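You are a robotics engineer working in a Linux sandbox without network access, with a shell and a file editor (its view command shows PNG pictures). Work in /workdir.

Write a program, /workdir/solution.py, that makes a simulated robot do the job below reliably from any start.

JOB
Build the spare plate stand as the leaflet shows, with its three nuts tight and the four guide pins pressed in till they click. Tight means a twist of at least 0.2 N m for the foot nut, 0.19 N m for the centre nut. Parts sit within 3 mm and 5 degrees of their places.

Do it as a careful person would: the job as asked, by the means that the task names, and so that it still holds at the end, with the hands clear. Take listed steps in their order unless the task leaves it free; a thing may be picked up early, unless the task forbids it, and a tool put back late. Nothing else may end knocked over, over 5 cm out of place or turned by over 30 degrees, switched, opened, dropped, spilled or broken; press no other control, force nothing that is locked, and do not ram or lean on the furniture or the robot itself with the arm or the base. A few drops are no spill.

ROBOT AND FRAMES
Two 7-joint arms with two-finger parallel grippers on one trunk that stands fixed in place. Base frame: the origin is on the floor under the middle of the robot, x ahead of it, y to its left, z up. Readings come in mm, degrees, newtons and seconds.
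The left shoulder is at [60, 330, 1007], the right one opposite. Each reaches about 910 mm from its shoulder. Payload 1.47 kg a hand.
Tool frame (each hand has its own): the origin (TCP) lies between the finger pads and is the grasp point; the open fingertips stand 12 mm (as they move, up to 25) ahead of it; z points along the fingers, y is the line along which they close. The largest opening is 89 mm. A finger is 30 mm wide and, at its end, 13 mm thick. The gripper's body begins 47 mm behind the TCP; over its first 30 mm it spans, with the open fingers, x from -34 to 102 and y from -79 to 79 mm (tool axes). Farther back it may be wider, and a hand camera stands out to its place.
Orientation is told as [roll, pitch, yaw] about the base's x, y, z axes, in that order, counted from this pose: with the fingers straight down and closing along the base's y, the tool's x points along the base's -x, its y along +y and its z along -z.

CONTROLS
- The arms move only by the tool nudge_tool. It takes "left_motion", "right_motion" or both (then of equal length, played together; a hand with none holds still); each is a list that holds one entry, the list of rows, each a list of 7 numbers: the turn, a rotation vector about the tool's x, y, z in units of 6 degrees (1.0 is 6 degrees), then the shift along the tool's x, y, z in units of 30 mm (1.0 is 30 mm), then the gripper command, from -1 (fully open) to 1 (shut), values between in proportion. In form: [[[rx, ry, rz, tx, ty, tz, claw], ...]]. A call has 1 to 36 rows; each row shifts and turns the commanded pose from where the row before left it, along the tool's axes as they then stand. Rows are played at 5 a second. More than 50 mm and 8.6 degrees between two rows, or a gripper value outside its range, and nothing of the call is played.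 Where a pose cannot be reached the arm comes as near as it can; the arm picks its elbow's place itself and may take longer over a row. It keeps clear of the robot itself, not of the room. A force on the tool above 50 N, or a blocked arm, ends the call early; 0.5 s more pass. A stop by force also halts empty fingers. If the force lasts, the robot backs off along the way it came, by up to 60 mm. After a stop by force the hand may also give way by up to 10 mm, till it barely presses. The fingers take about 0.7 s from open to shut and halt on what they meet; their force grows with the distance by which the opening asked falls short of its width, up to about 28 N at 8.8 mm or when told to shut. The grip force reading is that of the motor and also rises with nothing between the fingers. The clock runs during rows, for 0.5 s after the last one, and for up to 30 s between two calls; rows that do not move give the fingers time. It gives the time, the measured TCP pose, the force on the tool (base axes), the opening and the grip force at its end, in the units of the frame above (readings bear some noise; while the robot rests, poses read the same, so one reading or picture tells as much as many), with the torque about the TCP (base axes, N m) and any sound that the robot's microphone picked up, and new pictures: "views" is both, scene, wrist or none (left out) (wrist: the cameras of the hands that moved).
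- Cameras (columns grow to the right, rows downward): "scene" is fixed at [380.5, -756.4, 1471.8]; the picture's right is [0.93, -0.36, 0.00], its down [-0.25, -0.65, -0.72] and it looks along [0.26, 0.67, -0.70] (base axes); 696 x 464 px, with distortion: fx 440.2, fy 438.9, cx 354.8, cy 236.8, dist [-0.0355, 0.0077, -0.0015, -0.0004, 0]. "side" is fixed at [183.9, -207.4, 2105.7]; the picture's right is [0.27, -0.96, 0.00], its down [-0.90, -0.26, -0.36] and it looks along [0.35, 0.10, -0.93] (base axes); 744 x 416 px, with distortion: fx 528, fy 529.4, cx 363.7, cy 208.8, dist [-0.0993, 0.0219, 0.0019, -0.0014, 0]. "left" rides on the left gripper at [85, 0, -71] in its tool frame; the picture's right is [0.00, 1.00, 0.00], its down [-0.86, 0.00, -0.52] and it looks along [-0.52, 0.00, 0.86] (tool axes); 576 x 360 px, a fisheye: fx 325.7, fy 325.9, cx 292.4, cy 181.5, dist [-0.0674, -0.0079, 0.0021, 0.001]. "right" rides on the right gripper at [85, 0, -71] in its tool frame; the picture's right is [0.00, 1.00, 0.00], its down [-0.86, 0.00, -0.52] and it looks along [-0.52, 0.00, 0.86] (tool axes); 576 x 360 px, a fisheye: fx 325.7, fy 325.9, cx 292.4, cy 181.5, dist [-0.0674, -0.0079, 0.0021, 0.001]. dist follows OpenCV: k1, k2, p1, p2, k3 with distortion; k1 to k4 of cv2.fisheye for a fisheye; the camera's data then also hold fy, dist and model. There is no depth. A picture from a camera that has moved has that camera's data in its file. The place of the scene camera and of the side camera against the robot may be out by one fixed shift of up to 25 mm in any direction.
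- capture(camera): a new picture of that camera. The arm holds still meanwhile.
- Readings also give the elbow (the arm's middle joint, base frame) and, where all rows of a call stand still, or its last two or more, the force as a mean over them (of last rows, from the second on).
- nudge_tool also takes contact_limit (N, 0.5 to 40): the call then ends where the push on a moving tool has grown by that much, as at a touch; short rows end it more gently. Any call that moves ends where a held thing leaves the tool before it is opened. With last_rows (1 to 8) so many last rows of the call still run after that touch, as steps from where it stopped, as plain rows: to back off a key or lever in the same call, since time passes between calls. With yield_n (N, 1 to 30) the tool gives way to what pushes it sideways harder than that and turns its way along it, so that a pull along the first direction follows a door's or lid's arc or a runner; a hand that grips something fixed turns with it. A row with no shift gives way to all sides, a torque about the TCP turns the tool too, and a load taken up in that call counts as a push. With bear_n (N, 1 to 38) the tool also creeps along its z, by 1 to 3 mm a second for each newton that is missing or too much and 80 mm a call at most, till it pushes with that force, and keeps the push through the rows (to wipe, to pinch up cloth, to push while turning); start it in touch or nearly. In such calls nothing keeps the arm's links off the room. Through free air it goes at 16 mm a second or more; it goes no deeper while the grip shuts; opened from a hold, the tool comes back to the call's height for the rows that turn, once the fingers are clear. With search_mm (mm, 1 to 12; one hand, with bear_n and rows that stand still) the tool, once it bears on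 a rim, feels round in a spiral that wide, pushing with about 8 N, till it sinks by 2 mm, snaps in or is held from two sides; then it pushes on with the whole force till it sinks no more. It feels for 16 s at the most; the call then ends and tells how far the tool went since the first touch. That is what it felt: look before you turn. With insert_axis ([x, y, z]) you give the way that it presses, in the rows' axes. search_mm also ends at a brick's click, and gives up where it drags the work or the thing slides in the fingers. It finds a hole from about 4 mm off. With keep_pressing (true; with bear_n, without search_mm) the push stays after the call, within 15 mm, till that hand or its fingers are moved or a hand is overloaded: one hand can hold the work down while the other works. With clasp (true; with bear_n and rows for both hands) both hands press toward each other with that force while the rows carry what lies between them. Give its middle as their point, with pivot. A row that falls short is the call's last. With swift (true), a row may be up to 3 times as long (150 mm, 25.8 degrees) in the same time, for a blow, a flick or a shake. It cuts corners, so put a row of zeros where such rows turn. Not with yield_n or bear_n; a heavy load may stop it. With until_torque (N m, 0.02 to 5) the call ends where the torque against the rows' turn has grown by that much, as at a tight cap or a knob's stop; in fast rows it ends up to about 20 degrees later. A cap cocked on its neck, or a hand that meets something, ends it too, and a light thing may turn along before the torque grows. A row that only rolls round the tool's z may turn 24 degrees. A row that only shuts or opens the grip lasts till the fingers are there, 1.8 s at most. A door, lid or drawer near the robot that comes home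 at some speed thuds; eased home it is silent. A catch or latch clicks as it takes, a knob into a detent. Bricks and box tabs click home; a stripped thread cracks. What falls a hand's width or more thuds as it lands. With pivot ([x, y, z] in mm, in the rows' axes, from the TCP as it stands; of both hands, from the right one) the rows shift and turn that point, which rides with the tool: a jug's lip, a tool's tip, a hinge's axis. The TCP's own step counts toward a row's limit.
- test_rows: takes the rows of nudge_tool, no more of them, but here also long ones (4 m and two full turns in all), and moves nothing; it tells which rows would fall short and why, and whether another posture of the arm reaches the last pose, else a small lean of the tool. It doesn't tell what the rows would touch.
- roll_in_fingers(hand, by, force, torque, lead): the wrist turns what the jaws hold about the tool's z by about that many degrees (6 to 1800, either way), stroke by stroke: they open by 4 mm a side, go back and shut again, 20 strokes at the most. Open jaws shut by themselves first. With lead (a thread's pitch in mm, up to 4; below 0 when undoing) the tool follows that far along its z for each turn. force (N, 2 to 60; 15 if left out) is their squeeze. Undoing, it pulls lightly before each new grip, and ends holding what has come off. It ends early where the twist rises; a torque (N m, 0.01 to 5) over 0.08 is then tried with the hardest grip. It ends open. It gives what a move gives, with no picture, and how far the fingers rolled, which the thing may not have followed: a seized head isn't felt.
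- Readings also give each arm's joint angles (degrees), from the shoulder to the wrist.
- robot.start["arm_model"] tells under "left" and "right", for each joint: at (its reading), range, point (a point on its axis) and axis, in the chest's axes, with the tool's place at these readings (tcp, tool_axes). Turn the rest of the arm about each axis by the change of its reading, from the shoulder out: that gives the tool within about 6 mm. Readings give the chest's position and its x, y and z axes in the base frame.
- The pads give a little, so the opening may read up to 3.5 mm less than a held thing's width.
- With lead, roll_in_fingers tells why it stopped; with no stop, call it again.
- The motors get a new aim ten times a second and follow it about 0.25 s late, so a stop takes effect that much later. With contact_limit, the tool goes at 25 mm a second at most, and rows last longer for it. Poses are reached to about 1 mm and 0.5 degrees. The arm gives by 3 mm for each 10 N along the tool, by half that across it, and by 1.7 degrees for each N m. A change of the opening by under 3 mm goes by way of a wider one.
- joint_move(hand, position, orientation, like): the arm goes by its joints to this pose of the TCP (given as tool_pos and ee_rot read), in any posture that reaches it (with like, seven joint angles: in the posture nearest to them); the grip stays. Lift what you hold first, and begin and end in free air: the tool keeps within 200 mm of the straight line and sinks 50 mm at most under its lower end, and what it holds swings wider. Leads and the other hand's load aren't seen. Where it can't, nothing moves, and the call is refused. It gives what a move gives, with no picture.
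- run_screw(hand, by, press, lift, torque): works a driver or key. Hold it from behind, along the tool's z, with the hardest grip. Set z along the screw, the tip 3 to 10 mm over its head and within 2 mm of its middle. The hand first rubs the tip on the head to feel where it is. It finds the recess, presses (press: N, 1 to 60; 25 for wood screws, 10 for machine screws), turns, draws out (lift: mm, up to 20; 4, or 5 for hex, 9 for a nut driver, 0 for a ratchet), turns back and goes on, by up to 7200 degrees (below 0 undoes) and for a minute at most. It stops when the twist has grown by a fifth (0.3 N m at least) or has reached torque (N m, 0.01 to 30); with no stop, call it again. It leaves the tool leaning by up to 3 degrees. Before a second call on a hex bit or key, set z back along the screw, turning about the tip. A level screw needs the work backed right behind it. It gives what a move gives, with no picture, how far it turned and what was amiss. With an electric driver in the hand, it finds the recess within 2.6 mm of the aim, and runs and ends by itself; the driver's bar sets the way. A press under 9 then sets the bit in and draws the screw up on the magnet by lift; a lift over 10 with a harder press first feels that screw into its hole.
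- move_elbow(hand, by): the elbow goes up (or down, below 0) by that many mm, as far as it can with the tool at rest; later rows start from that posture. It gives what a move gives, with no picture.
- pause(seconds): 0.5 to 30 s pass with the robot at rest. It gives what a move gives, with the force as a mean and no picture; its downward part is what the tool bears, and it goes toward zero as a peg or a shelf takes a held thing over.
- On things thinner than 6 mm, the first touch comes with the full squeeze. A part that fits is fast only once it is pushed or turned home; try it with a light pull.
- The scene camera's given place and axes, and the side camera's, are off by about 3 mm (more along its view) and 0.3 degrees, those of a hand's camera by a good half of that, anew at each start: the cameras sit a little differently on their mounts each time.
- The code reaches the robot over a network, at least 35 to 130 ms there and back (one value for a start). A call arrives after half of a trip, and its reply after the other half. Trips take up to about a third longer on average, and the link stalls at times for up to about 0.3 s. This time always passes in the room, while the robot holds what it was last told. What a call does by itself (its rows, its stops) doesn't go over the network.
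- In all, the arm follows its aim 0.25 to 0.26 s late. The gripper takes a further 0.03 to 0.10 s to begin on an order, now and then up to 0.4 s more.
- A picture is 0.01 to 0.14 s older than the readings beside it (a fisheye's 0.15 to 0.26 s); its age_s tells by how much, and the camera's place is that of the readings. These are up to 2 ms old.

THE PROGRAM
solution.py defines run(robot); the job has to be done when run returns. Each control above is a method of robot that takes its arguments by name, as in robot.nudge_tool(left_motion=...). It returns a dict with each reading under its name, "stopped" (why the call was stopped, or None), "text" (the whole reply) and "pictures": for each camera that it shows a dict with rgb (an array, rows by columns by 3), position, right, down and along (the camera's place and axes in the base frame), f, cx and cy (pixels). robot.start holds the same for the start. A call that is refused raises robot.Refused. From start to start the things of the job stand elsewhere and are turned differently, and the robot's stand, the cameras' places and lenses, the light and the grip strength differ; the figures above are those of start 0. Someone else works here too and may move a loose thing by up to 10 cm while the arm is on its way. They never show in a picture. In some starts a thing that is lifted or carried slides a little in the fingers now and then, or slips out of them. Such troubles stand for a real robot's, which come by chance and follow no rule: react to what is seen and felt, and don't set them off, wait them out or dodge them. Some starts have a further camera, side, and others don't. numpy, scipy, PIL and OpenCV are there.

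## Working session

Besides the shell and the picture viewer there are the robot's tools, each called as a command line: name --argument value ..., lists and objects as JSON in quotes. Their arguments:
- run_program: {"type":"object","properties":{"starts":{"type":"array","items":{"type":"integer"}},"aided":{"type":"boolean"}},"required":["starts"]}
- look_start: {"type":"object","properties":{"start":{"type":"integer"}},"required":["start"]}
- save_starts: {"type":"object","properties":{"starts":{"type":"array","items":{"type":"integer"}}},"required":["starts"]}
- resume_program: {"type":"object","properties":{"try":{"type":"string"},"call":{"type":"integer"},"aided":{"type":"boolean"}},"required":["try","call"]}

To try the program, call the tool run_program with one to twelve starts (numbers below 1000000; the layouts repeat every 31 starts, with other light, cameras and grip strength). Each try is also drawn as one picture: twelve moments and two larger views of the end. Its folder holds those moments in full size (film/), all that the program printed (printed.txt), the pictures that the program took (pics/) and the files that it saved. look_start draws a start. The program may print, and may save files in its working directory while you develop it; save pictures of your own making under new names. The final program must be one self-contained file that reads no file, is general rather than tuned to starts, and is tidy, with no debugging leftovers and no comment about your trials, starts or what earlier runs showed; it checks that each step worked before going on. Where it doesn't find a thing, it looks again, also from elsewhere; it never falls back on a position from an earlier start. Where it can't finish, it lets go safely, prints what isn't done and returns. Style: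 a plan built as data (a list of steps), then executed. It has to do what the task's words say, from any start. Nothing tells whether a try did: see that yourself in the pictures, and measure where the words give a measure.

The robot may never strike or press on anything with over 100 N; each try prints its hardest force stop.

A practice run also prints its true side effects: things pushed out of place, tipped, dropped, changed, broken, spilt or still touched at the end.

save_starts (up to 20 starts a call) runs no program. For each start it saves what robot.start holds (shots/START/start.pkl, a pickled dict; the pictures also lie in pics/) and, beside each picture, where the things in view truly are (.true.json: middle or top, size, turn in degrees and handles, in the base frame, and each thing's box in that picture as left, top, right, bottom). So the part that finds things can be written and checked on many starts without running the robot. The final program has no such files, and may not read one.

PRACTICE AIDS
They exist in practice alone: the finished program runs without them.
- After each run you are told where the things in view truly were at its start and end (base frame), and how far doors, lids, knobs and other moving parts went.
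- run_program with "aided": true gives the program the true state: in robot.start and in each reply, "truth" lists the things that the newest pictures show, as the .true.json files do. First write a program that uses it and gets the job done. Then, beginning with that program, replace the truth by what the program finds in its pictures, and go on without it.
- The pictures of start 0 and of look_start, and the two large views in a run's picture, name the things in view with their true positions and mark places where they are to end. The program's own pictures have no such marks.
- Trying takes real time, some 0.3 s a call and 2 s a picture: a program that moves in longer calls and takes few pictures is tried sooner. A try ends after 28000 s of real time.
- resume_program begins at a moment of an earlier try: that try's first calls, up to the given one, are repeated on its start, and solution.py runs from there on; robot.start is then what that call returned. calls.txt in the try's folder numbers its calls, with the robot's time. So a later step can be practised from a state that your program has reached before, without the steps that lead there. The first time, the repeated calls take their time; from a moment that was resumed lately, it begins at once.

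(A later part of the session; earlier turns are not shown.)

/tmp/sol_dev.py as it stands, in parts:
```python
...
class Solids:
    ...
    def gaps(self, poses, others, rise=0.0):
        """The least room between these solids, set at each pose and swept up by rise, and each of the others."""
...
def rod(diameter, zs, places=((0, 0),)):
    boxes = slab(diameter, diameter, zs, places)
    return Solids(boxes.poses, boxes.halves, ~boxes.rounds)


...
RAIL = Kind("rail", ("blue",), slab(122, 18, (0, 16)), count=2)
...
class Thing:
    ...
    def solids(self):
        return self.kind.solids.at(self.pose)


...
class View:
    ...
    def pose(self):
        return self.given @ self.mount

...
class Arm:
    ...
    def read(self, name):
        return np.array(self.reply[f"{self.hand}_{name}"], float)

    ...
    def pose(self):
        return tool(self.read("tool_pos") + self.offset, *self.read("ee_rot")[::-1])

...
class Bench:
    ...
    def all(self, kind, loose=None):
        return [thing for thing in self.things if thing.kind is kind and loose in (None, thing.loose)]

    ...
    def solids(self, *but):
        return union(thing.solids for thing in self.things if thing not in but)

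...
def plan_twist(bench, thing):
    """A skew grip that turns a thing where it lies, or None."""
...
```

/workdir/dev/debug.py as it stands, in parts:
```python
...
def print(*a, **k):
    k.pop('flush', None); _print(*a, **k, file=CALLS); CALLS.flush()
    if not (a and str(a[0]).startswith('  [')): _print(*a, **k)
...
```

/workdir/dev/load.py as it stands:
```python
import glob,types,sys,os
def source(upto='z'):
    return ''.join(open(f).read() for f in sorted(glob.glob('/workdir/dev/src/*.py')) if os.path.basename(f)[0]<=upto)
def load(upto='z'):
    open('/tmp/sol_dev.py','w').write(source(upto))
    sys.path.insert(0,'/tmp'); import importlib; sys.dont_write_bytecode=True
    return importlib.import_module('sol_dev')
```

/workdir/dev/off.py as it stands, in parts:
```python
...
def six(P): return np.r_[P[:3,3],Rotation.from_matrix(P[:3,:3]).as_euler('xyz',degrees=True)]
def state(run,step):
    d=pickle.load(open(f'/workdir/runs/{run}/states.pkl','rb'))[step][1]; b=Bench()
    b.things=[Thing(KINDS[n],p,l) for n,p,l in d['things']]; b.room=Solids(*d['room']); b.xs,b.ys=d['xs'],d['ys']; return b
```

resume_program --try "021_start3" --call 214 --aided true

```text
start 3: the program ran to its end; ended at 670 s after 269 calls; force stops 0; side effects: none; picture: runs/022_start3/film.png
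truly, at the start (base frame, mm): stand column middle [754.0, 321.0, 808.0], turned -86.0 degrees; stand slide middle [778.0, 118.0, 785.0], turned -166.0 degrees; nest carrier middle [620.0, -215.0, 760.0], turned -90.0 degrees; nest rail middle [562.0, 378.0, 748.0], turned -41.0 degrees; nest rail middle [683.0, 348.0, 748.0], turned -89.0 degrees; foot nut middle [532.0, -7.0, 748.0], turned 56.0 degrees; foot nut middle [916.0, 255.0, 748.0], turned -74.0 degrees; centre nut middle [617.0, 229.0, 746.0], turned -43.0 degrees; guide pin middle [733.0, -94.0, 759.0], turned 65.0 degrees; guide pin middle [631.0, -475.0, 759.0], turned 140.0 degrees; guide pin middle [535.0, -267.0, 759.0], turned 160.0 degrees; guide pin middle [746.0, -286.0, 759.0], turned 28.0 degrees; wooden rest middle [620.0, -215.0, 746.0], turned -90.0 degrees; stand base middle [630.0, 25.0, 757.0], turned -90.0 degrees; parts holder middle [630.0, -380.0, 748.0], turned -90.0 degrees
truly, at the end (base frame, mm): stand column middle [630.0, 26.0, 821.0], turned -90.0 degrees; stand slide middle [630.0, 26.0, 879.0], turned 89.0 degrees; nest carrier middle [630.0, 26.0, 911.0], turned -92.0 degrees; nest rail middle [661.0, 25.0, 921.0], turned -91.0 degrees; nest rail middle [599.0, 27.0, 921.0], turned 88.0 degrees; foot nut middle [532.0, -7.0, 748.0], turned 56.0 degrees; foot nut middle [916.0, 255.0, 748.0], turned -74.0 degrees; centre nut middle [630.0, 26.0, 925.0], turned -57.0 degrees; guide pin middle [735.0, -91.0, 759.0], turned 63.0 degrees; guide pin middle [631.0, -475.0, 759.0], turned 140.0 degrees; guide pin middle [535.0, -267.0, 759.0], turned 160.0 degrees; guide pin middle [746.0, -286.0, 759.0], turned 28.0 degrees; stand base middle [630.0, 25.0, 757.0], turned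 -90.0 degrees; wooden rest middle [620.0, -215.0, 746.0], turned -90.0 degrees; leaflet middle [874.0, -253.0, 873.0], turned -89.0 degrees; parts holder middle [630.0, -380.0, 748.0], turned -90.0 degrees
press in guide pin 1: the carrier is not where it was
press in guide pin 1: the carrier is not where it was
press in guide pin 1: the carrier is not where it was
press in guide pin 1: the carrier is not where it was
END call 483 t 670 real 1083 cpu 31
```

```bash
cd /workdir; grep -E "RESULT|push|sight_stand" runs/022_start3/trace.txt | cut -c1-200 | head -50; sed -n 28,60p runs/022_start3/trace.txt | grep -v pause | cut -c1-330
```

```text
  [230 346] fit aim sight_stand carrier [630.19  24.66 901.98   0.01  -0.01  89.85] change [ 0.82  0.7   0.04  0.    0.   -0.14] sup 0.94
  [233 349] fit aim sight_stand carrier [630.38  24.68 901.98   0.01  -0.01  89.85] change [ 0.19  0.02  0.01 -0.    0.    0.  ] sup 0.96
  [238 356] RESULT bear (0, 0) [ 0.4  -0.18 10.23] [ 0.32 -0.05  7.25] -> [0.14 0.39] [0.02 0.4  3.88] [-1.  -0.5  5.5] 4.1 0
  [243 360] fit aim sight_stand carrier [630.39  24.6  901.99   0.01  -0.01  89.07] change [ 0.01 -0.08  0.01  0.    0.   -0.79] sup 0.36
  [269 396] fit aim sight_stand carrier [629.07  24.71 902.05   0.01  -0.01  89.95] change [-1.31  0.03  0.07 -0.    0.    0.1 ] sup 0.92
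  [272 398] fit aim sight_stand carrier [629.02  24.6  902.1    0.01  -0.01  89.95] change [-0.05 -0.1   0.05 -0.    0.   -0.  ] sup 0.93
  [277 405] RESULT bear (0, 0) [-0.09  0.62 10.52] [-0.2   0.66  8.22] -> [ 0.11 -0.08] [-0.77  0.37  3.45] [0.  0.3 5.4] 4.0 0
  [282 409] fit aim sight_stand carrier [630.05  24.59 902.12   0.01  -0.01  89.86] change [ 1.03 -0.02  0.01 -0.    0.   -0.09] sup 0.4
  [307 446] fit aim sight_stand carrier [628.88  24.49 902.11   0.01  -0.01  90.35] change [-0.14 -0.11  0.01 -0.    0.    0.4 ] sup 0.95
  [310 448] fit aim sight_stand carrier [629.17  24.6  902.14   0.01  -0.01  90.38] change [ 0.29  0.11  0.02 -0.    0.    0.03] sup 0.96
  [315 455] RESULT bear (0, 0) [ 0.81 -0.99 11.07] [-0.13 -0.85  7.47] -> [0.14 0.19] [-0.36 -0.27  3.11] [-0.8 -0.9  5.8] 4.1 0
  [320 459] fit aim sight_stand carrier [629.24  24.76 902.15   0.01  -0.01  90.89] change [ 0.07  0.16  0.02 -0.    0.    0.51] sup 0.93
  [325 467] RESULT bear (1, 0) [ 1.57  0.02 10.56] [0.92 0.04 8.01] -> [0.08 0.43] [0.43 0.18 3.05] [-0.1  0.   5.3] 4.1 0
  [330 471] fit aim sight_stand carrier [629.19  24.8  902.16   0.01  -0.01  91.12] change [-0.05  0.04  0.01 -0.    0.    0.23] sup 0.96
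  [335 478] RESULT bear (0, 1) [-0.69  1.65 11.04] [0.41 1.05 7.74] -> [0.18 0.08] [0.33 0.96 3.37] [-0.1 -0.6  5.6] 4.0 0
  [340 482] fit aim sight_stand carrier [629.13  24.76 902.18   0.01  -0.    90.87] change [-0.06 -0.04  0.02 -0.    0.   -0.26] sup 0.97
  [345 488] RESULT bear (-1, 0) [-0.86 -0.91 11.51] [0.08 0.06 8.51] -> [0.29 0.26] [-0.4   0.28  4.34] [-0.5  0.2  4.9] 4.0 0
  [350 493] fit aim sight_stand carrier [628.94  24.64 902.18   0.01  -0.    90.69] change [-0.2  -0.12  0.   -0.    0.   -0.17] sup 0.96
  [355 501] RESULT bear (0, -1) [-1.06 -1.18 11.63] [-0.29 -1.17  8.21] -> [0.22 0.38] [-0.56 -0.75  3.44] [-0.2 -0.5  5.3] 4.0 0
  [360 505] fit aim sight_stand carrier [629.38  24.61 902.21   0.01  -0.    91.45] change [ 0.44 -0.03  0.03 -0.    0.    0.75] sup 0.99
  [363 510] RESULT bear (2, 2) [ 2.28  2.23 11.16] [ 2.38  1.87 10.24] -> [0.29 0.37] [3.5  2.79 8.38] [-1.  -0.8  5.3] 3.8 0
  [368 514] fit aim sight_stand carrier [629.44  24.67 902.21   0.01   0.    90.19] change [ 0.06  0.05  0.   -0.    0.   -1.25] sup 0.96
  [373 522] RESULT search (0, 0) [ 0.49  0.37 11.42] [-0.01  0.47  7.72] -> [0.27 0.27] [0.   0.35 4.39] [-0.3  0.   2.6] 4.9 0
  [378 526] fit aim sight_stand carrier [630.22  24.73 902.22   0.01   0.    90.19] change [ 0.79  0.06  0.01 -0.    0.   -0.01] sup 0.39
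  [404 562] fit aim sight_stand carrier [629.26  24.25 902.22   0.01   0.    90.82] change [-0.18 -0.42  0.01 -0.    0.    0.63] sup 0.94
  [407 565] fit aim sight_stand carrier [629.03  24.33 902.26   0.01   0.    90.82] change [-0.23  0.08  0.04 -0.    0.   -0.  ] sup 0.94
  [410 570] RESULT bear (0, 0) [-0.42  0.24 10.99] [-0.02  0.27  8.01] -> [0.1  0.02] [-0.29  0.5   3.05] [-1.  -1.9  5.8] 4.0 0
  [415 575] fit aim sight_stand carrier [629.29  24.4  902.28   0.01   0.    90.99] change [ 0.27  0.07  0.02 -0.    0.    0.17] sup 0.93
  [419 582] RESULT bear (1, 0) [ 0.83 -0.21 10.72] [ 1.64 -0.2   8.08] -> [0.13 0.23] [ 0.87 -0.08  2.31] [-1.7  0.2  5.4] 3.8 0
  [424 586] fit aim sight_stand carrier [629.65  23.99 902.29   0.01   0.    90.83] change [ 0.36 -0.41  0.01 -0.    0.   -0.16] sup 0.96
  [429 594] RESULT bear (0, 1) [ 0.34  0.77 11.01] [0.68 0.76 6.29] -> [0.45 0.03] [0.32 0.76 2.1 ] [-1.7 -1.4  5.7] 4.1 0
  [434 598] fit aim sight_stand carrier [629.54  24.44 902.3    0.01   0.01  90.81] change [-0.11  0.45  0.01 -0.    0.   -0.02] sup 0.97
  [437 603] RESULT bear (-1, 0) [-1.14  0.03 10.95] [-0.32 -0.21  6.74] -> [0.56 0.1 ] [-0.26 -0.16  2.66] [-1.4 -0.2  5.3] 4.2 0
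  [442 607] fit aim sight_stand carrier [629.56  24.14 902.29   0.01   0.01  91.4 ] change [ 0.02 -0.3  -0.01 -0.    0.    0.59] sup 0.98
  [447 614] RESULT bear (0, -1) [-0.94 -1.25 10.44] [0.41 0.02 6.42] -> [0.38 0.56] [0.08 0.38 1.14] [-0.4 -1.3  6.2] 4.1 0
  [452 619] fit aim sight_stand carrier [629.61  23.99 902.29   0.02   0.01  91.76] change [ 0.04 -0.15  0.   -0.    0.    0.36] sup 0.97
  [457 625] RESULT bear (2, 2) [ 1.78  1.9  11.16] [2.01 2.28 8.16] -> [0.3  0.28] [2.48 3.64 4.88] [-0.9 -0.9  4.9] 3.8 0
  [462 629] fit aim sight_stand carrier [629.62  24.6  902.28   0.02   0.01  89.58] change [ 0.01  0.61 -0.01 -0.    0.   -2.17] sup 0.94
  [467 651] RESULT search (0, 0) [ 0.28 -0.47 11.45] [ 0.37 -0.    6.34] -> [ 1.59 -0.38] [ 0.03 -0.79 -2.5 ] [ 1.1 -2.   6.8] 18.6 0
  [472 655] fit aim sight_stand carrier [629.96  24.92 902.29   0.02   0.01  89.87] change [ 0.34  0.32  0.01 -0.    0.    0.28] sup 0.33
238 356.0 nudge r10 {'bear_n': 7, 'yield_n': 1, 'insert_axis': [-0.1754, 0.0034, 0.9845]} [572.2, 92.5, 947.5] [-0.4, 10.3, 150.0] F[-1.0, -0.5, 5.5] T[-0.06, -0.01, -0.03] w13.5 28.3  
  [238 356] RESULT bear (0, 0) [ 0.4  -0.18 10.23] [ 0.32 -0.05  7.25] -> [0.14 0.39] [0.02 0.4  3.88] [-1.  -0.5  5.5] 4.1 0
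239 356.9 nudge r1  [572.1, 92.3, 948.6] [-0.2, 10.5, 150.1] F[-0.4, 0.1, 4.7] T[-0.01, -0.02, 0.04] w13.5 28.1  
240 357.9 nudge r2  [571.8, 91.2, 956.1] [0.1, 10.2, 150.1] F[-0.5, 0.5, -1.5] T[0.05, 0.02, 0.01] w13.5 27.6  
241 358.7 nudge r1  [572.7, 91.4, 960.7] [0.2, 10.2, 149.6] F[0.1, -0.6, -3.0] T[-0.02, -0.01, -0.02] w13.5 28.1  
  [243 360] load guide pin change [ 0.01 -0.19  0.79  0.    0.    0.04] sup 0.95 mid [580.88  85.93 940.9 ] ([580.0, 87.0, 941.0], -40.0, 0)
  [243 360] fit aim sight_stand carrier [630.39  24.6  901.99   0.01  -0.01  89.07] change [ 0.01 -0.08  0.01  0.    0.   -0.79] sup 0.36
press in guide pin 1: the carrier is not where it was
244 361.1 nudge r1  [572.9, 92.5, 960.3] [0.2, 10.2, 149.6] F[0.6, -0.7, -1.3] T[-0.04, 0.01, 0.01] w13.5 27.9  
245 362.1 nudge r1  [572.9, 92.5, 976.1] [0.1, 10.2, 149.7] F[0.5, 0.9, -0.3] T[0.03, 0.03, 0.02] w13.5 27.9  
246 367.7 nudge r22  [728.5, -102.1, 805.1] [0.5, 10.6, -105.1] F[-0.3, 0.3, -1.0] T[0.0, -0.01, 0.02] w13.5 27.9  
  [248 369] load guide pin change [-0.06 -0.05 -1.72 -0.01  0.03  0.01] sup 1.0 mid [731.28 -93.46 783.25] ([731.0, -93.0, 784.0], 64.0, 0)
249 369.9 nudge r1  [730.9, -103.0, 789.9] [0.6, 10.5, -105.1] F[0.1, -0.5, 0.5] T[0.04, 0.04, -0.04] w13.5 27.8  
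250 371.5 nudge r4 {'contact_limit': 3} [730.6, -102.6, 781.4] [0.6, 10.3, -104.6] F[-0.8, -0.6, 0.7] T[0.0, -0.03, -0.03] w13.5 28.2 STOP row 4 (right): contact; the commanded pose now lies on the row's line, as far along as the tool got 
251 372.5 nudge r1  [730.6, -102.6, 781.4] [0.6, 10.3, -104.6] F[-1.1, -0.2, 0.2] T[0.05, 0.04, -0.01] w25.6 0.1  
252 373.5 nudge r2  [730.2, -102.0, 817.3] [0.7, 10.4, -104.6] F[-0.1, -0.3, -0.3] T[0.02, 0.01, -0.02] w25.6 0.1  
  [254 375] fit still_there fit guide pin [733.29 -93.65 740.03  -0.01  -0.48   0.01] change [ 0.47 -0.07  0.   -0.    0.    0.  ] sup 0.98
  [254 375] STEP 14 press in guide pin 1
  [254 375] plan fit right guide pin [733.29 -93.65 740.03  -0.01  -0.48   0.01] lean 10.0 cost 1.32 goal [580.54  86.8  904.  ] cpu 2.32
255 378.3 nudge r2  [731.3, -102.9, 842.9] [0.6, 9.8, -105.1] F[0.6, 0.0, 0.3] T[0.01, -0.02, 0.01] w25.6 0.2  
  [257 379] fit still_there fit guide pin [733.31 -93.66 740.03  -0.01  -0.48   0.01] change [ 0.02 -0.02 -0.   -0.    0.    0.  ] sup 0.94
258 381.6 nudge r3 {'contact_limit': 8} [731.4, -101.8, 810.0] [0.5, 10.3, -105.1] F[-0.4, -0.8, 0.3] T[0.04, -0.04, 0.0] w25.6 0.1  
259 383.3 nudge r2 {'contact_limit': 8} [730.7, -101.7, 783.8] [0.5, 10.2, -104.6] F[-0.1, -0.1, 0.1] T[0.03, -0.02, -0.02] w25.6 0.2  
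  [261 384] fit still_there fit guide pin [733.88 -93.79 740.03  -0.01  -0.48   0.01] change [ 0.57 -0.12 -0.   -0.    0.    0.  ] sup 1.0
262 385.6 nudge r1  [731.8, -102.2, 781.4] [0.4, 9.8, -105.1] F[0.6, -0.1, 0.4] T[0.02, 0.01, -0.01] w25.6 0.1  
263 386.6 nudge r1  [732.1, -102.2, 780.9] [0.4, 9.8, -105.1] F[-0.2, 0.4, -0.2] T[-0.01, 0.02, 0.03] w13.9 27.9  
  [265 388] fit carry_out take guide pin [734.7  -93.8  740.03   0.03  -0.38  -0.17] change [ 0.14  0.17 -0.    0.03  0.03  0.  ] sup 0.95
```

```bash
cd /workdir; cat dev/off.py; cat > /tmp/z.py <<'E'
exec(open('/workdir/dev/off.py').read())
b=state('021_start7','end'); b=b[0] if isinstance(b,tuple) else b
print(b.xs,b.ys)
for t in b.things: print(t.kind.name,six(t.pose).round(0),t.loose)
t=b.all(RAIL,True)[0]
print(rod(2*t.kind.radius,(1,10)).gaps(t.pose[None],b.solids(t)).min())
print(plan_twist(b,t))
E
OMP_NUM_THREADS=1 python /tmp/z.py; grep -A25 "STEP 13" runs/021_start7/trace.txt | cut -c1-170 | head -30
```

```text
import sys,pickle,time,os; sys.path.insert(0,'/workdir/dev')
from load import source
exec(source())
np.set_printoptions(precision=1,suppress=True,linewidth=190)
KINDS={k.name:k for k in list(globals().values()) if isinstance(k,Kind)}
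def six(P): return np.r_[P[:3,3],Rotation.from_matrix(P[:3,:3]).as_euler('xyz',degrees=True)]
def state(run,step):
    d=pickle.load(open(f'/workdir/runs/{run}/states.pkl','rb'))[step][1]; b=Bench()
    b.things=[Thing(KINDS[n],p,l) for n,p,l in d['things']]; b.room=Solids(*d['room']); b.xs,b.ys=d['xs'],d['ys']; return b
(np.float64(456.0), np.float64(946.0)) (np.float64(-578.0), np.float64(454.0))
leaflet [ 839. -316.  740.    0.    0.   90.] False
leaflet's board [ 839. -316.  740.    0.    0.  -90.] False
base [580. -26. 740.   0.   0.  90.] False
column [580. -26. 753.   0.  -0.  90.] False
carrier [580. -26. 902.   0.  -0.  90.] False
slide [581. -25. 834.   0.  -0.  90.] False
parts holder [ 581. -429.  740.    0.    0.    0.] True
rail [548. -25. 912.  -0.   0. -90.] False
guide pin [ 543. -504.  740.    0.    0.    0.] True
guide pin [ 503. -423.  740.    0.    0.    0.] True
guide pin [ 487. -478.  740.    0.    0.    0.] True
centre nut [579. -27. 917.   0.   0.  15.] False
rail [908. 104. 740.   0.   0.  84.] True
foot nut [479.  40. 740.   0.   0.   0.] True
foot nut [585. 137. 740.   0.   0.   0.] True
guide pin [ 707. -185.  740.    0.    0.    0.] True
122.3192005428367
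None
  [319 406] STEP 13 lay rail 2
  [319 406] plan twist left rail [845.59  67.67 740.     0.     0.    96.54] lean 32.0 cost 2.69 goal [845.59  67.67 740.  ] cpu 0.94
320 413.2 nudge l24  [838.7, 72.7, 831.5] [-0.1, 32.1, 141.6] F[0.8, -0.6, -0.5] T[0.0, -0.03, -0.03] w88.6 0.1  
321 414.3 pause l {'seconds': 0.5} [839.1, 72.5, 832.4] [-0.1, 32.2, 141.6] F[1.0, -0.6, -1.3] T[0.0, 0.02, 0.0] w88.6 0.0  
  [322 414] fit still_there fit rail [845.88  68.08 740.     0.     0.    96.48] change [ 0.29  0.41  0.    0.    0.   -0.06] sup 0.96
323 416.4 nudge l3 {'contact_limit': 8} [842.5, 69.4, 804.8] [-0.1, 32.3, 141.6] F[-0.1, -0.6, 0.2] T[0.05, 0.03, 0.02] w88.6 0.1  
324 418.1 nudge l2 {'contact_limit': 8} [842.0, 71.5, 775.8] [-0.1, 31.7, 141.1] F[-0.1, 0.2, -1.0] T[-0.01, 0.02, 0.01] w88.6 0.1  
325 419.2 pause l {'seconds': 0.5} [841.9, 71.1, 776.3] [-0.1, 31.7, 141.1] F[-0.7, -1.0, -0.3] T[0.01, 0.01, -0.04] w88.6 0.1  
  [326 419] fit still_there fit rail [845.88  68.08 740.     0.     0.    96.48] change [0.01 0.   0.   0.   0.   0.  ] sup 0.0
  [326 419] fit still_there fit rail [845.99  68.09 740.     0.     0.    96.52] change [0.11 0.01 0.   0.   0.   0.04] sup 0.0
327 420.5 nudge l2  [841.7, 71.0, 805.0] [0.0, 31.6, 141.1] F[1.1, -0.4, -0.7] T[-0.02, -0.02, -0.01] w88.6 0.1  
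328 423.7 nudge l13  [811.9, 128.3, 1034.2] [0.1, 30.9, -179.7] F[-0.8, -0.2, 0.1] T[0.0, 0.0, -0.01] w88.6 0.2  
329 424.8 pause l {'seconds': 0.5} [812.2, 128.9, 1034.3] [0.1, 30.9, -179.7] F[0.0, 0.0, -0.1] T[0.01, 0.01, 0.01] w88.6 0.0  
lay rail 2: no rail can be reached
331 427.8 nudge l2  [811.8, 128.7, 1064.4] [0.1, 30.9, -179.7] F[0.4, -0.4, 0.7] T[-0.01, 0.01, 0.0] w88.6 0.2  
  [331 428] STEP 13 lay rail 2
lay rail 2: no rail can be reached
332 429.7 nudge l2  [811.3, 129.2, 1095.3] [0.1, 30.9, -179.8] F[-0.5, 0.4, 0.5] T[0.02, 0.02, 0.02] w88.6 0.2  
  [332 430] STEP 13 lay rail 2
lay rail 2: no rail can be reached
333 431.4 nudge l2  [809.9, 129.4, 1106.3] [0.2, 31.0, -179.7] F[0.3, 0.1, 0.7] T[0.04, -0.01, -0.01] w88.6 0.0  ['left hand out of reach, approached as far as the arm ca
  [333 431] STEP 13 lay rail 2
lay rail 2: no rail can be reached
334 433.2 nudge l2  [809.6, 129.8, 1106.5] [0.1, 31.0, -179.7] F[-0.7, -0.5, 0.3] T[0.01, -0.02, 0.0] w88.6 0.0  ['left hand out of reach, approached as far as the arm ca
END call 334 t 433 real 631 cpu 51
```

View /workdir/runs/021_start7/film.png

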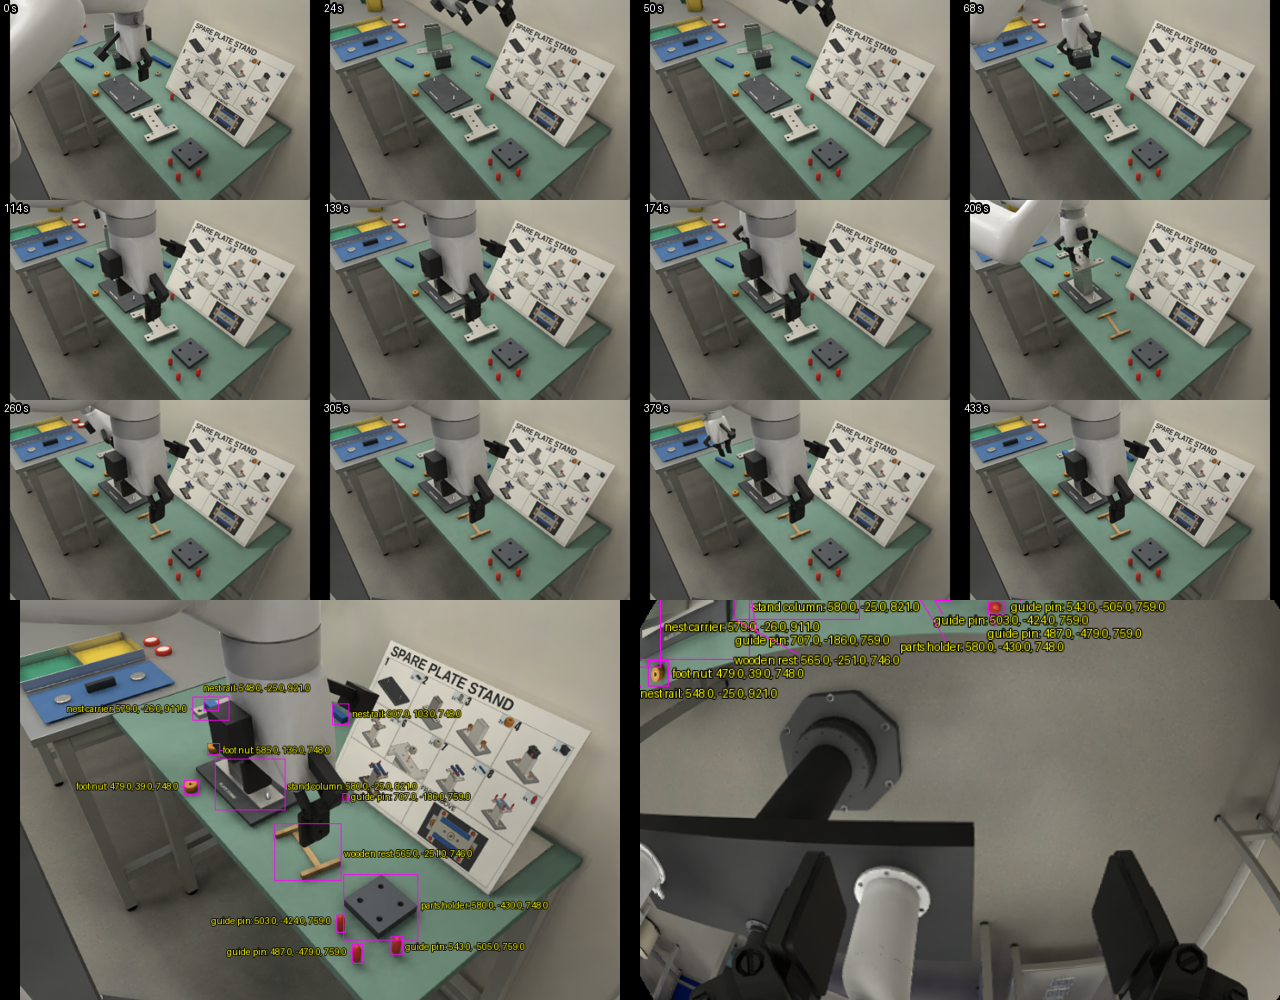

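```bash
cd /workdir; for s in 4 5; do grep -B9 -A3 "slipped" runs/021_start$s/trace.txt | grep -v pause | cut -c1-210; echo; done; grep -l "thud\|left the tool" runs/*/trace.txt; cat dev/slips.py; python dev/slips.py runs/021*
```

```text
  [94 165] fit still_there fit slide [923.95 188.45 740.     0.     0.    12.54] change [-0.28  0.02  0.    0.    0.    0.05] sup 0.79
  [94 165] fit still_there fit slide [923.95 188.45 740.     0.     0.    12.54] change [-0.29  0.02  0.    0.    0.    0.05] sup 0.79
95 166.3 nudge l1  [901.0, 183.4, 823.7] [0.3, 55.2, -167.1] F[-0.3, -0.5, 0.3] T[-0.02, -0.02, -0.03] w55.5 0.0  
96 167.1 nudge l1  [902.3, 183.7, 822.6] [-0.2, 54.8, -167.5] F[0.5, -0.5, -0.4] T[-0.03, 0.03, 0.03] w55.5 0.0  
97 168.6 nudge l1  [902.3, 183.5, 822.7] [-0.3, 54.8, -167.6] F[-0.4, -0.4, 0.6] T[0.05, -0.02, -0.03] w42.8 25.3  
  [99 170] fit carry_out take slide [925.07 188.77 740.27   0.2   -0.51  12.73] change [ 1.15  0.16  0.27  0.14 -0.5   0.09] sup 0.91
100 171.2 nudge l3  [902.4, 182.9, 847.6] [-0.2, 54.6, -167.5] F[0.5, 0.0, -2.3] T[-0.02, 0.05, 0.03] w42.8 25.5  
101 174.2 nudge l22  [749.7, 122.6, 1021.2] [-1.5, 54.7, 159.3] F[0.0, 1.5, -0.4] T[-0.13, 0.02, -0.13] w0.0 19.4 STOP row 12 (left): the held thing left the tool ['heard: thud']
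put the slide in the column: the part slipped out of the left hand
  [103 175] DROP slide [771.99 115.94 938.74   0.89  -0.42 -19.39] [('stand slide', [803.0, 233.0, 761.0], 85, [735.0, 786.0])]
104 176.5 nudge l2  [748.4, 116.7, 1049.1] [-1.3, 54.5, 159.1] F[0.6, 0.5, -0.4] T[-0.01, -0.06, -0.02] w0.0 18.6  

453 551.0 nudge r2 {'contact_limit': 8} [713.3, -138.3, 784.3] [-0.1, 10.0, -165.0] F[0.5, -0.3, -0.8] T[0.02, 0.0, 0.01] w25.8 0.1  
  [455 552] fit still_there fit guide pin [ 722.92 -137.04  740.04   -0.03   -0.17   -0.12] change [ 0.16 -0.19 -0.   -0.    0.    0.  ] sup 1.0
456 553.1 nudge r1  [714.8, -138.6, 781.1] [-0.1, 10.0, -165.1] F[-0.5, -0.6, 0.0] T[-0.01, -0.03, -0.02] w25.8 0.0  
457 554.0 nudge r1  [713.9, -138.4, 781.1] [0.1, 10.3, -165.0] F[0.3, 0.5, 0.5] T[0.0, -0.01, -0.02] w13.5 28.1  
  [459 555] fit carry_out take guide pin [ 722.27 -136.82  740.06   -0.04   -0.22   -0.02] change [-0.56 -0.12  0.02  0.02 -0.05 -0.  ] sup 1.0
460 556.6 nudge r3  [715.2, -138.9, 806.4] [0.1, 10.3, -165.0] F[0.2, -1.4, -0.2] T[0.02, 0.0, 0.02] w13.5 28.0  
461 559.1 nudge r16  [676.0, -63.6, 1001.5] [-0.2, 9.9, -172.7] F[-0.5, 3.0, -0.5] T[-0.31, -0.14, -0.01] w0.0 23.4 STOP row 10 (right): the held thing left the tool ['heard: thud']
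press in guide pin 1: the part slipped out of the right hand
462 559.9 nudge r1  [678.0, -67.7, 1002.7] [0.0, 10.1, -173.0] F[0.2, 0.3, 0.2] T[-0.01, 0.02, 0.01] w0.0 22.7  
  [464 561] DROP guide pin [686.36 -67.32 961.63   0.01  -0.    -8.  ] [('guide pin', [723.0, -137.0, 759.0], 0, [740.0, 779.0]), ('guide pin', [700.0, -293.0, 759.0], 0, [740.0, 779.0]), ('guide pin', [556.0, 

runs/012_start1/trace.txt
runs/012_start11/trace.txt
runs/014_start11/trace.txt
runs/014_start16/trace.txt
runs/018_start14/trace.txt
runs/020_start4/trace.txt
runs/020_start5/trace.txt
runs/021_start11/trace.txt
runs/021_start4/trace.txt
runs/021_start5/trace.txt
import sys,glob
exec(open('/workdir/dev/off.py').read())
N={'column':'stand column','slide':'stand slide','carrier':'nest carrier','rail':'nest rail','foot nut':'foot nut','centre nut':'centre nut','guide pin':'guide pin'}
for run in sys.argv[1:]:
    try: L=pickle.load(open(run+'/views.pkl','rb'))
    except Exception: continue
    ref=None
    for e in L:
        ld=[t for t in e['things'] if t[3]]
        if not ld or not e['truth']: ref=None; continue
        k=KINDS[ld[0][0]]; tr=[t for t in e['truth'] if t['name']==N[k.name]]
        if not tr: continue
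        t=min(tr,key=lambda t:norm(t['centre']-e['pose'][:3,3])); rel=apply(inv(e['pose']),t['centre']); yaw=wrap(t['yaw']-tool_angles(e['pose'])[0])
        if e['by']=='take' or ref is None: ref=(rel,yaw,t['tilt']); continue
        d=rel-ref[0]
        if norm(d)>1.9 or abs(wrap(yaw-ref[1]))>2.5:
            print(run.split('/')[-1],e['call'],k.name,'tool',d,'world',e['pose'][:3,:3]@d,'lean %.0f'%tool_angles(e['pose'])[1],'yaw %.0f'%wrap(yaw-ref[1]),'tilt',ref[2],t['tilt']); ref=(rel,yaw,t['tilt'])
021_start3 277 guide pin tool [0.2 1.6 1.5] world [ 1.7 -0.  -1.4] lean 7 yaw -2 tilt 0 0
021_start5 306 guide pin tool [ 1.1 -0.2  1.9] world [ 1.2  0.5 -1.7] lean 8 yaw -3 tilt 0 1
021_start7 273 centre nut tool [-0.5  0.8  0.1] world [-0.8 -0.5 -0.3] lean 25 yaw -3 tilt 0 0
```

```bash
cd /workdir; for r in 012_start1 012_start11 014_start11 014_start16 018_start14 020_start4 020_start5; do echo == $r; grep -m1 -B4 -A1 "thud\|left the tool" runs/$r/trace.txt | grep -v "pause\|  fit " | cut -c1-175; grep -m1 DROP runs/$r/trace.txt | cut -c1-200; done; ls runs | wc -l; cat runs/021_start4/calls.txt | sed -n 99,103p | cut -c1-200
```

```text
== 012_start1
  [56 116] fit take fit column [688.98 232.04 740.     0.     0.   111.2 ] change [ 0.52 -0.78  0.    0.    0.   -0.05] sup 0.83
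  [56 116] fit take see_load column [688.86 232.45 741.06  -0.03  -0.28 111.21] change [-0.42 -0.03 -1.06  0.03 -0.28 -0.01] sup 0.91
57 117.8 nudge l4  [688.6, 233.1, 887.8] [0.1, -0.1, 111.0] F[0.2, 0.9, -4.7] T[0.01, -0.01, 0.04] w42.8 27.6  
58 121.4 nudge l14  [581.7, -72.9, 920.3] [0.2, 0.3, 90.2] F[0.5, -0.6, 0.2] T[0.02, 0.0, -0.01] w0.4 16.8 stopped in row 14 (left hand): the held thing left the tool; the com
Traceback (most recent call last):
== 012_start11
  [189 263] fit take fit foot nut [763.86  -4.69 740.     0.     0.     0.  ] change [ 2.21 -3.38  0.    0.    0.    0.  ] sup 0.59
  [189 263] fit take see_load foot nut [763.5   -4.11 740.09   1.89   1.07   0.02] change [ 0.58 -0.02 -0.36 -0.01  2.17  0.01] sup 0.91
190 264.8 nudge l4  [761.8, 3.0, 797.1] [0.2, -24.8, -60.3] F[0.1, 0.8, 0.4] T[-0.03, -0.02, 0.02] w27.5 24.6  
191 269.7 nudge l36  [565.3, -4.4, 951.5] [0.9, -24.9, -168.2] F[0.1, -1.1, 0.1] T[0.04, -0.02, -0.03] w0.0 18.0 stopped in row 21 (left hand): the held thing left the tool; t
Traceback (most recent call last):
== 014_start11
  [72 128] fit carry_out set_in column [479.6   25.26 752.87  -0.     0.    89.79] change [-0.4   0.48 -0.13 -0.   -0.   -0.05] sup 0.94
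STEP 3 call 72 t 128 real 186 put on a foot nut
  [72 128] plan fit left foot nut [526.46 248.16 740.     0.     0.     0.  ] lean -18.0 cost 4.57 goal [480.22 102.78 759.  ] cpu 0.45
73 133.1 nudge l17  [534.1, 248.2, 886.4] [0.6, -18.0, 165.2] F[-0.2, -0.1, -6.5] T[-0.01, -0.04, 0.02] w42.5 9.6 stopped in row 17 (left hand): the held thing left the tool; 
put on a foot nut: the left arm was stopped in row 17 (left hand): the held thing left the tool; the commanded pose is now the measured one
== 014_start16
  [71 130] fit carry_out set_in column [ 579.74 -125.5   753.02    0.     -0.01   89.77] change [ 0.18 -0.85  0.02  0.01  0.   -0.14] sup 0.91
STEP 3 call 71 t 130 real 186 put on a foot nut
  [71 130] plan fit left foot nut [634.29 108.1  740.     0.     0.     0.  ] lean -18.0 cost 4.87 goal [579.69 -46.65 759.  ] cpu 0.58
72 137.6 nudge l27  [639.0, 110.0, 852.1] [0.4, -17.4, -119.8] F[-0.6, 0.2, -2.7] T[0.15, 0.01, -0.01] w44.0 13.9 stopped in row 27 (left hand): the held thing left the tool; 
put on a foot nut: the left arm was stopped in row 27 (left hand): the held thing left the tool; the commanded pose is now the measured one
== 018_start14
209 427.1 nudge r1  [421.7, 170.9, 770.1] [0.0, 9.7, -74.5] F[0.5, -0.8, 0.6] T[-0.03, -0.01, -0.02] w18.0 28.0  
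  [211 428] load rail [430.01 143.14 740.19   0.03   0.68 105.6 ] change [-0.33 -0.06  0.2   0.05 -0.38 -0.1 ] sup 1.0 mid [429.99 143.23 748.19] ([430.0, 143.0, 748.0], 106.0
212 429.8 nudge r3  [421.4, 172.2, 795.3] [0.0, 9.8, -74.5] F[0.5, -0.9, -1.6] T[0.05, 0.0, 0.06] w18.0 28.3  
213 433.2 nudge r15  [536.4, -8.9, 1004.0] [0.4, 10.3, -87.3] F[0.7, -0.5, 1.1] T[0.04, 0.02, 0.02] w0.0 22.9 STOP row 14 (right): the held thing left the tool ['heard: thud']
lay a rail: the right arm was stopped in row 14 (right hand): the held thing left the tool; the commanded pose is now the measured one
  [215 434] DROP [('stand column', [530.0, -75.0, 821.0], 0), ('stand slide', [530.0, -76.0, 879.0], 0), ('nest carrier', [530.0, -76.0, 911.0], 0), ('nest rail', [475.0, 70.0, 757.0], 8), ('nest rail
== 020_start4
379 765.2 nudge l1  [902.1, 185.3, 822.8] [0.1, -55.0, 13.5] F[1.0, 0.4, 1.4] T[0.02, -0.02, 0.04] w54.5 0.2  
380 766.7 nudge l1  [901.9, 185.4, 822.4] [0.3, -54.7, 13.2] F[-0.4, -0.1, 0.7] T[0.01, 0.04, 0.0] w42.7 24.8  
  [382 768] fit carry_out take slide [922.61 190.34 740.14   0.08   0.26  13.43] change [-0.03 -0.27  0.12 -0.09 -0.04 -0.01] sup 0.91
383 770.2 nudge l3  [902.5, 185.9, 848.9] [0.3, -54.8, 13.3] F[-0.1, 0.6, 0.1] T[-0.02, 0.0, 0.0] w0.0 18.7 STOP row 3 (left): the held thing left the tool 
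put the slide in the column: the part slipped out of the left hand
  [385 771] DROP slide [923.34 190.91 766.68   0.08   0.16  13.53] [('stand slide', [922.0, 191.0, 785.0], 0, [740.0, 831.0])]
== 020_start5
504 921.6 nudge l1  [620.5, -162.0, 780.6] [0.0, 18.4, 89.5] F[0.8, 0.5, 0.4] T[-0.02, -0.04, 0.01] w48.0 27.7  
  [506 923] fit carry_out take carrier [ 619.96 -164.23  751.74    0.02    0.25   89.55] change [-0.52  0.31 -0.2   0.07  0.02  0.05] sup 0.94
507 924.2 nudge l3  [621.4, -161.4, 804.2] [0.0, 18.4, 89.5] F[0.6, 0.1, -2.3] T[-0.01, -0.01, 0.0] w48.0 27.8  
508 926.2 nudge l14  [608.2, -146.4, 1000.4] [-0.4, 18.6, 89.8] F[0.4, 1.7, 1.0] T[-0.1, 0.04, -0.03] w0.0 23.0 STOP row 8 (left): the held thing left the tool 
lay the carrier on the slide: the part slipped out of the left hand
  [510 927] DROP carrier [ 607.87 -148.74  971.55   -0.36    0.45   89.98] [('nest carrier', [627.0, -164.0, 760.0], 0, [752.0, 769.0])]
42
99 169.7 s capture
100 171.2 s nudge_tool
101 174.2 s nudge_tool
102 175.3 s pause
103 175.3 s capture
```

```bash
cd /workdir; cp -r dev/src dev/src_bak2; cat dev/ed.py; cat dev/pt.py | head -40; cat dev/p1.py; grep -n "is_round" -r dev/src dev/*.py | cut -c1-150
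```

```text
def sub(p,a,b):
    s=open('/workdir/dev/src/'+p).read(); assert s.count(a)==1,(p,a,s.count(a)); open('/workdir/dev/src/'+p,'w').write(s.replace(a,b))
def between(p,a,b,new):
    s=open('/workdir/dev/src/'+p).read(); i=s.index(a); j=s.index(b,i) if b else len(s); open('/workdir/dev/src/'+p,'w').write(s[:i]+new+s[j:])
import sys; sys.path.insert(0,'/workdir/dev'); sys.path.insert(0,'/workdir')
from load import load; load(globals().get('UPTO','z'))
from sol_dev import *
import time,os
os.chdir('/workdir')
from tt import truth
np.set_printoptions(precision=1,suppress=True,linewidth=170)
names={'stand base':BASE,'stand column':COLUMN,'stand slide':SLIDE,'nest carrier':CARRIER,'nest rail':RAIL,'foot nut':FOOT_NUT,'centre nut':CENTRE_NUT,'guide pin':PIN,'parts holder':HOLDER,'wooden rest':REST,'leaflet':LEAFLET}
def bench_of(s):
    b=Bench(); tr=truth(s); B=[t for t in tr if t['name']=='stand base'][0]['centre']
    if not any(t['name']=='leaflet' for t in tr): tr.append(dict(name='leaflet',centre=[B[0]+254,B[1]-290,0],foot_top_z=[740],yaw=-90))
    if not any(t['name']=='parts holder' for t in tr): tr.append(dict(name='parts holder',centre=[B[0],B[1]-405,0],foot_top_z=[740],yaw=-90))
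    for t in tr:
        if t['name'] in names:
            k=names[t['name']]; z=t['centre'][2]-8.5 if k is CARRIER else 740
            b.things.append(Thing(k,frame(t['centre'][:2]+[z],0 if k.is_round else t['yaw']),k not in(BASE,LEAFLET)))
    b.xs=(B[0]-130,B[0]+370); b.ys=(B[1]-580,B[1]+480)
    b.room+=block((b.xs[1],b.xs[1]+200),(-1500,1500),(0,2000)); b.things.append(Thing(LEAFLET_BOARD,b.all(LEAFLET)[0].pose,False))
    return b
_bench_of=bench_of
def bench_of(s):
    b=_bench_of(s); c=b.all(CARRIER)[0]; t=[t for t in truth(s) if t['name']=='nest carrier'][0]
    if t['tilt']:
        from scipy.optimize import linprog
        pts=CARRIER.solids.skin(1.5); pts=pts[pts[:,2]<0.01]; w=apply(c.pose,pts); w[:,2]=746
        h=np.where(b.all(REST)[0].solids.distance(w)<0,12.0,0)
        r=linprog([1,0,0],A_ub=-np.c_[np.ones(len(pts)),pts[:,:2]],b_ub=-h,bounds=[(None,None)]*3).x
        c.pose=frame([*t['centre'][:2],740+r[0]],t['yaw'],-np.degrees(r[1]),np.degrees(r[2])); c.pose[:2,3]-=8.5*c.pose[:2,2]
        b.note=(t['tilt'],round(np.degrees(np.hypot(*r[1:])),1),t['centre'][2],round(748.5+r[0],1))
    return b
UPTO='f'; exec(open('/workdir/dev/pt.py').read())
SE=[(COLUMN,(0,0,13),21),(FOOT_NUT,(78,0,19),15),(FOOT_NUT,(-78,0,19),15),(SLIDE,(0,0,94),55),(CARRIER,(0,0,162),23),(CENTRE_NUT,(0,0,172),13),(RAIL,(0,31.5,172),7),(RAIL,(0,-31.5,172),7)]+[(PIN,(x,y,164),8) for x,y in corners(62,50)]
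for s in map(int,sys.argv[1:]):
    b=bench_of(s); B=b.all(BASE)[0].pose; t0=time.time(); out=''
    for k,o,e in SE:
        goal=B@frame(o); tag=f' {k.name[:3]}:'
        if k is FOOT_NUT and o[0]>0:
            def arc():
                return min((st[2]-st[3] if st else 0) for st in (plan_strokes(b,k,B@frame((x,0,19))) for x in (78,-78)))
            if arc()<50:
                m=plan_clearing(b,apply(B,[(78,0,19),(-78,0,19)]),lambda:arc()>=50); out+=f'({arc():.0f} '+(f'{m.thing.kind.name} {m.cost:.0f} {m.goal[:2,3]-B[:2,3]}' if m else 'NONE')+')'
                if m: m.thing.pose=m.goal
        for it in range(4):
            m=plan_move(b,b.all(k,True),goal,e+20)
            if not m: t=b.all(k,True)[0]; out+=tag+'NONE'; break
            t=m.thing; pit=tool_angles(m.grip.pose)[1]
            if m.purpose!='fit' or abs(pit)>33 or m.cost>8: out+=f'{tag}{m.hand[0]}{pit:.0f}'+('x' if m.grip.width>75 else '')+f'/{m.cost:.0f}'
            if m.purpose=='fit': break
            out+='>'+m.purpose+' '+t.kind.name+str(m.goal[:2,3])+'>'
            t.pose=m.goal if m.purpose=='stage' else t.pose@frame(yaw=wrap(2*tool_angles(m.grip.pose)[0])/2)
        t.pose=goal; t.loose=False
        if 'nut' in k.name:
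            st=plan_strokes(b,k,t.pose,t); out+='[NONE]' if not st else f'[{st[0][0]}{tool_angles(st[1].pose)[1]:.0f} {st[2]-st[3]:.0f}]'
    print(s,out,f'{time.time()-t0:.0f}s',flush=True)
dev/src/g_job.py:164:        freedom = (1.5, 0.5, 1 if thing.kind is CARRIER else 0.3, 0.3, 0.7, 0 if thing.kind.is_round else 1)
dev/src/f_planner.py:59:    return np.array([frame(yaw=yaw) for yaw in range(0, 360, 15 if kind.is_round else 180)])
dev/src/f_planner.py:126:        poses = np.array([frame(spot, yaw) for yaw in range(0, 1 if kind.is_round else 180, 30)])
dev/src/a_geometry.py:146:        for pose, half, is_round in zip(self.poses, self.halves, self.rounds):
dev/src/a_geometry.py:149:            if is_round:
dev/src/a_geometry.py:157:        for pose, half, is_round in zip(self.poses, self.halves, self.rounds):
dev/src/a_geometry.py:159:            if is_round:
dev/src/c_vision.py:200:        yaws = [0.0] if kind.is_round and level else np.arange(0, 180 if level else 360, min(12, 200 / half))
dev/src/b_parts.py:12:    is_round: bool = False
dev/src/b_parts.py:41:                is_round=True, count=2, faint=rod(30, (14, 15.5)) + rod(30, (-1, 0.5)))
dev/src/b_parts.py:43:                  is_round=True, faint=rod(30, (11, 12)) + rod(30, (-1, 0.4)))
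dev/src/b_parts.py:44:PIN = Kind("guide pin", ("red",), rod(7, (0, 8)) + rod(13.6, (8, 29)) + rod(6.2, (29, 38.6)), is_round=True, count=4,
dev/src/e_bench.py:79:        freedom = (slack, slack, lean, lean, lean, 0 if thing.kind.is_round else slack)
dev/pt.py:16:            b.things.append(Thing(k,frame(t['centre'][:2]+[z],0 if k.is_round else t['yaw']),k not in(BASE,LEAFLET)))
```

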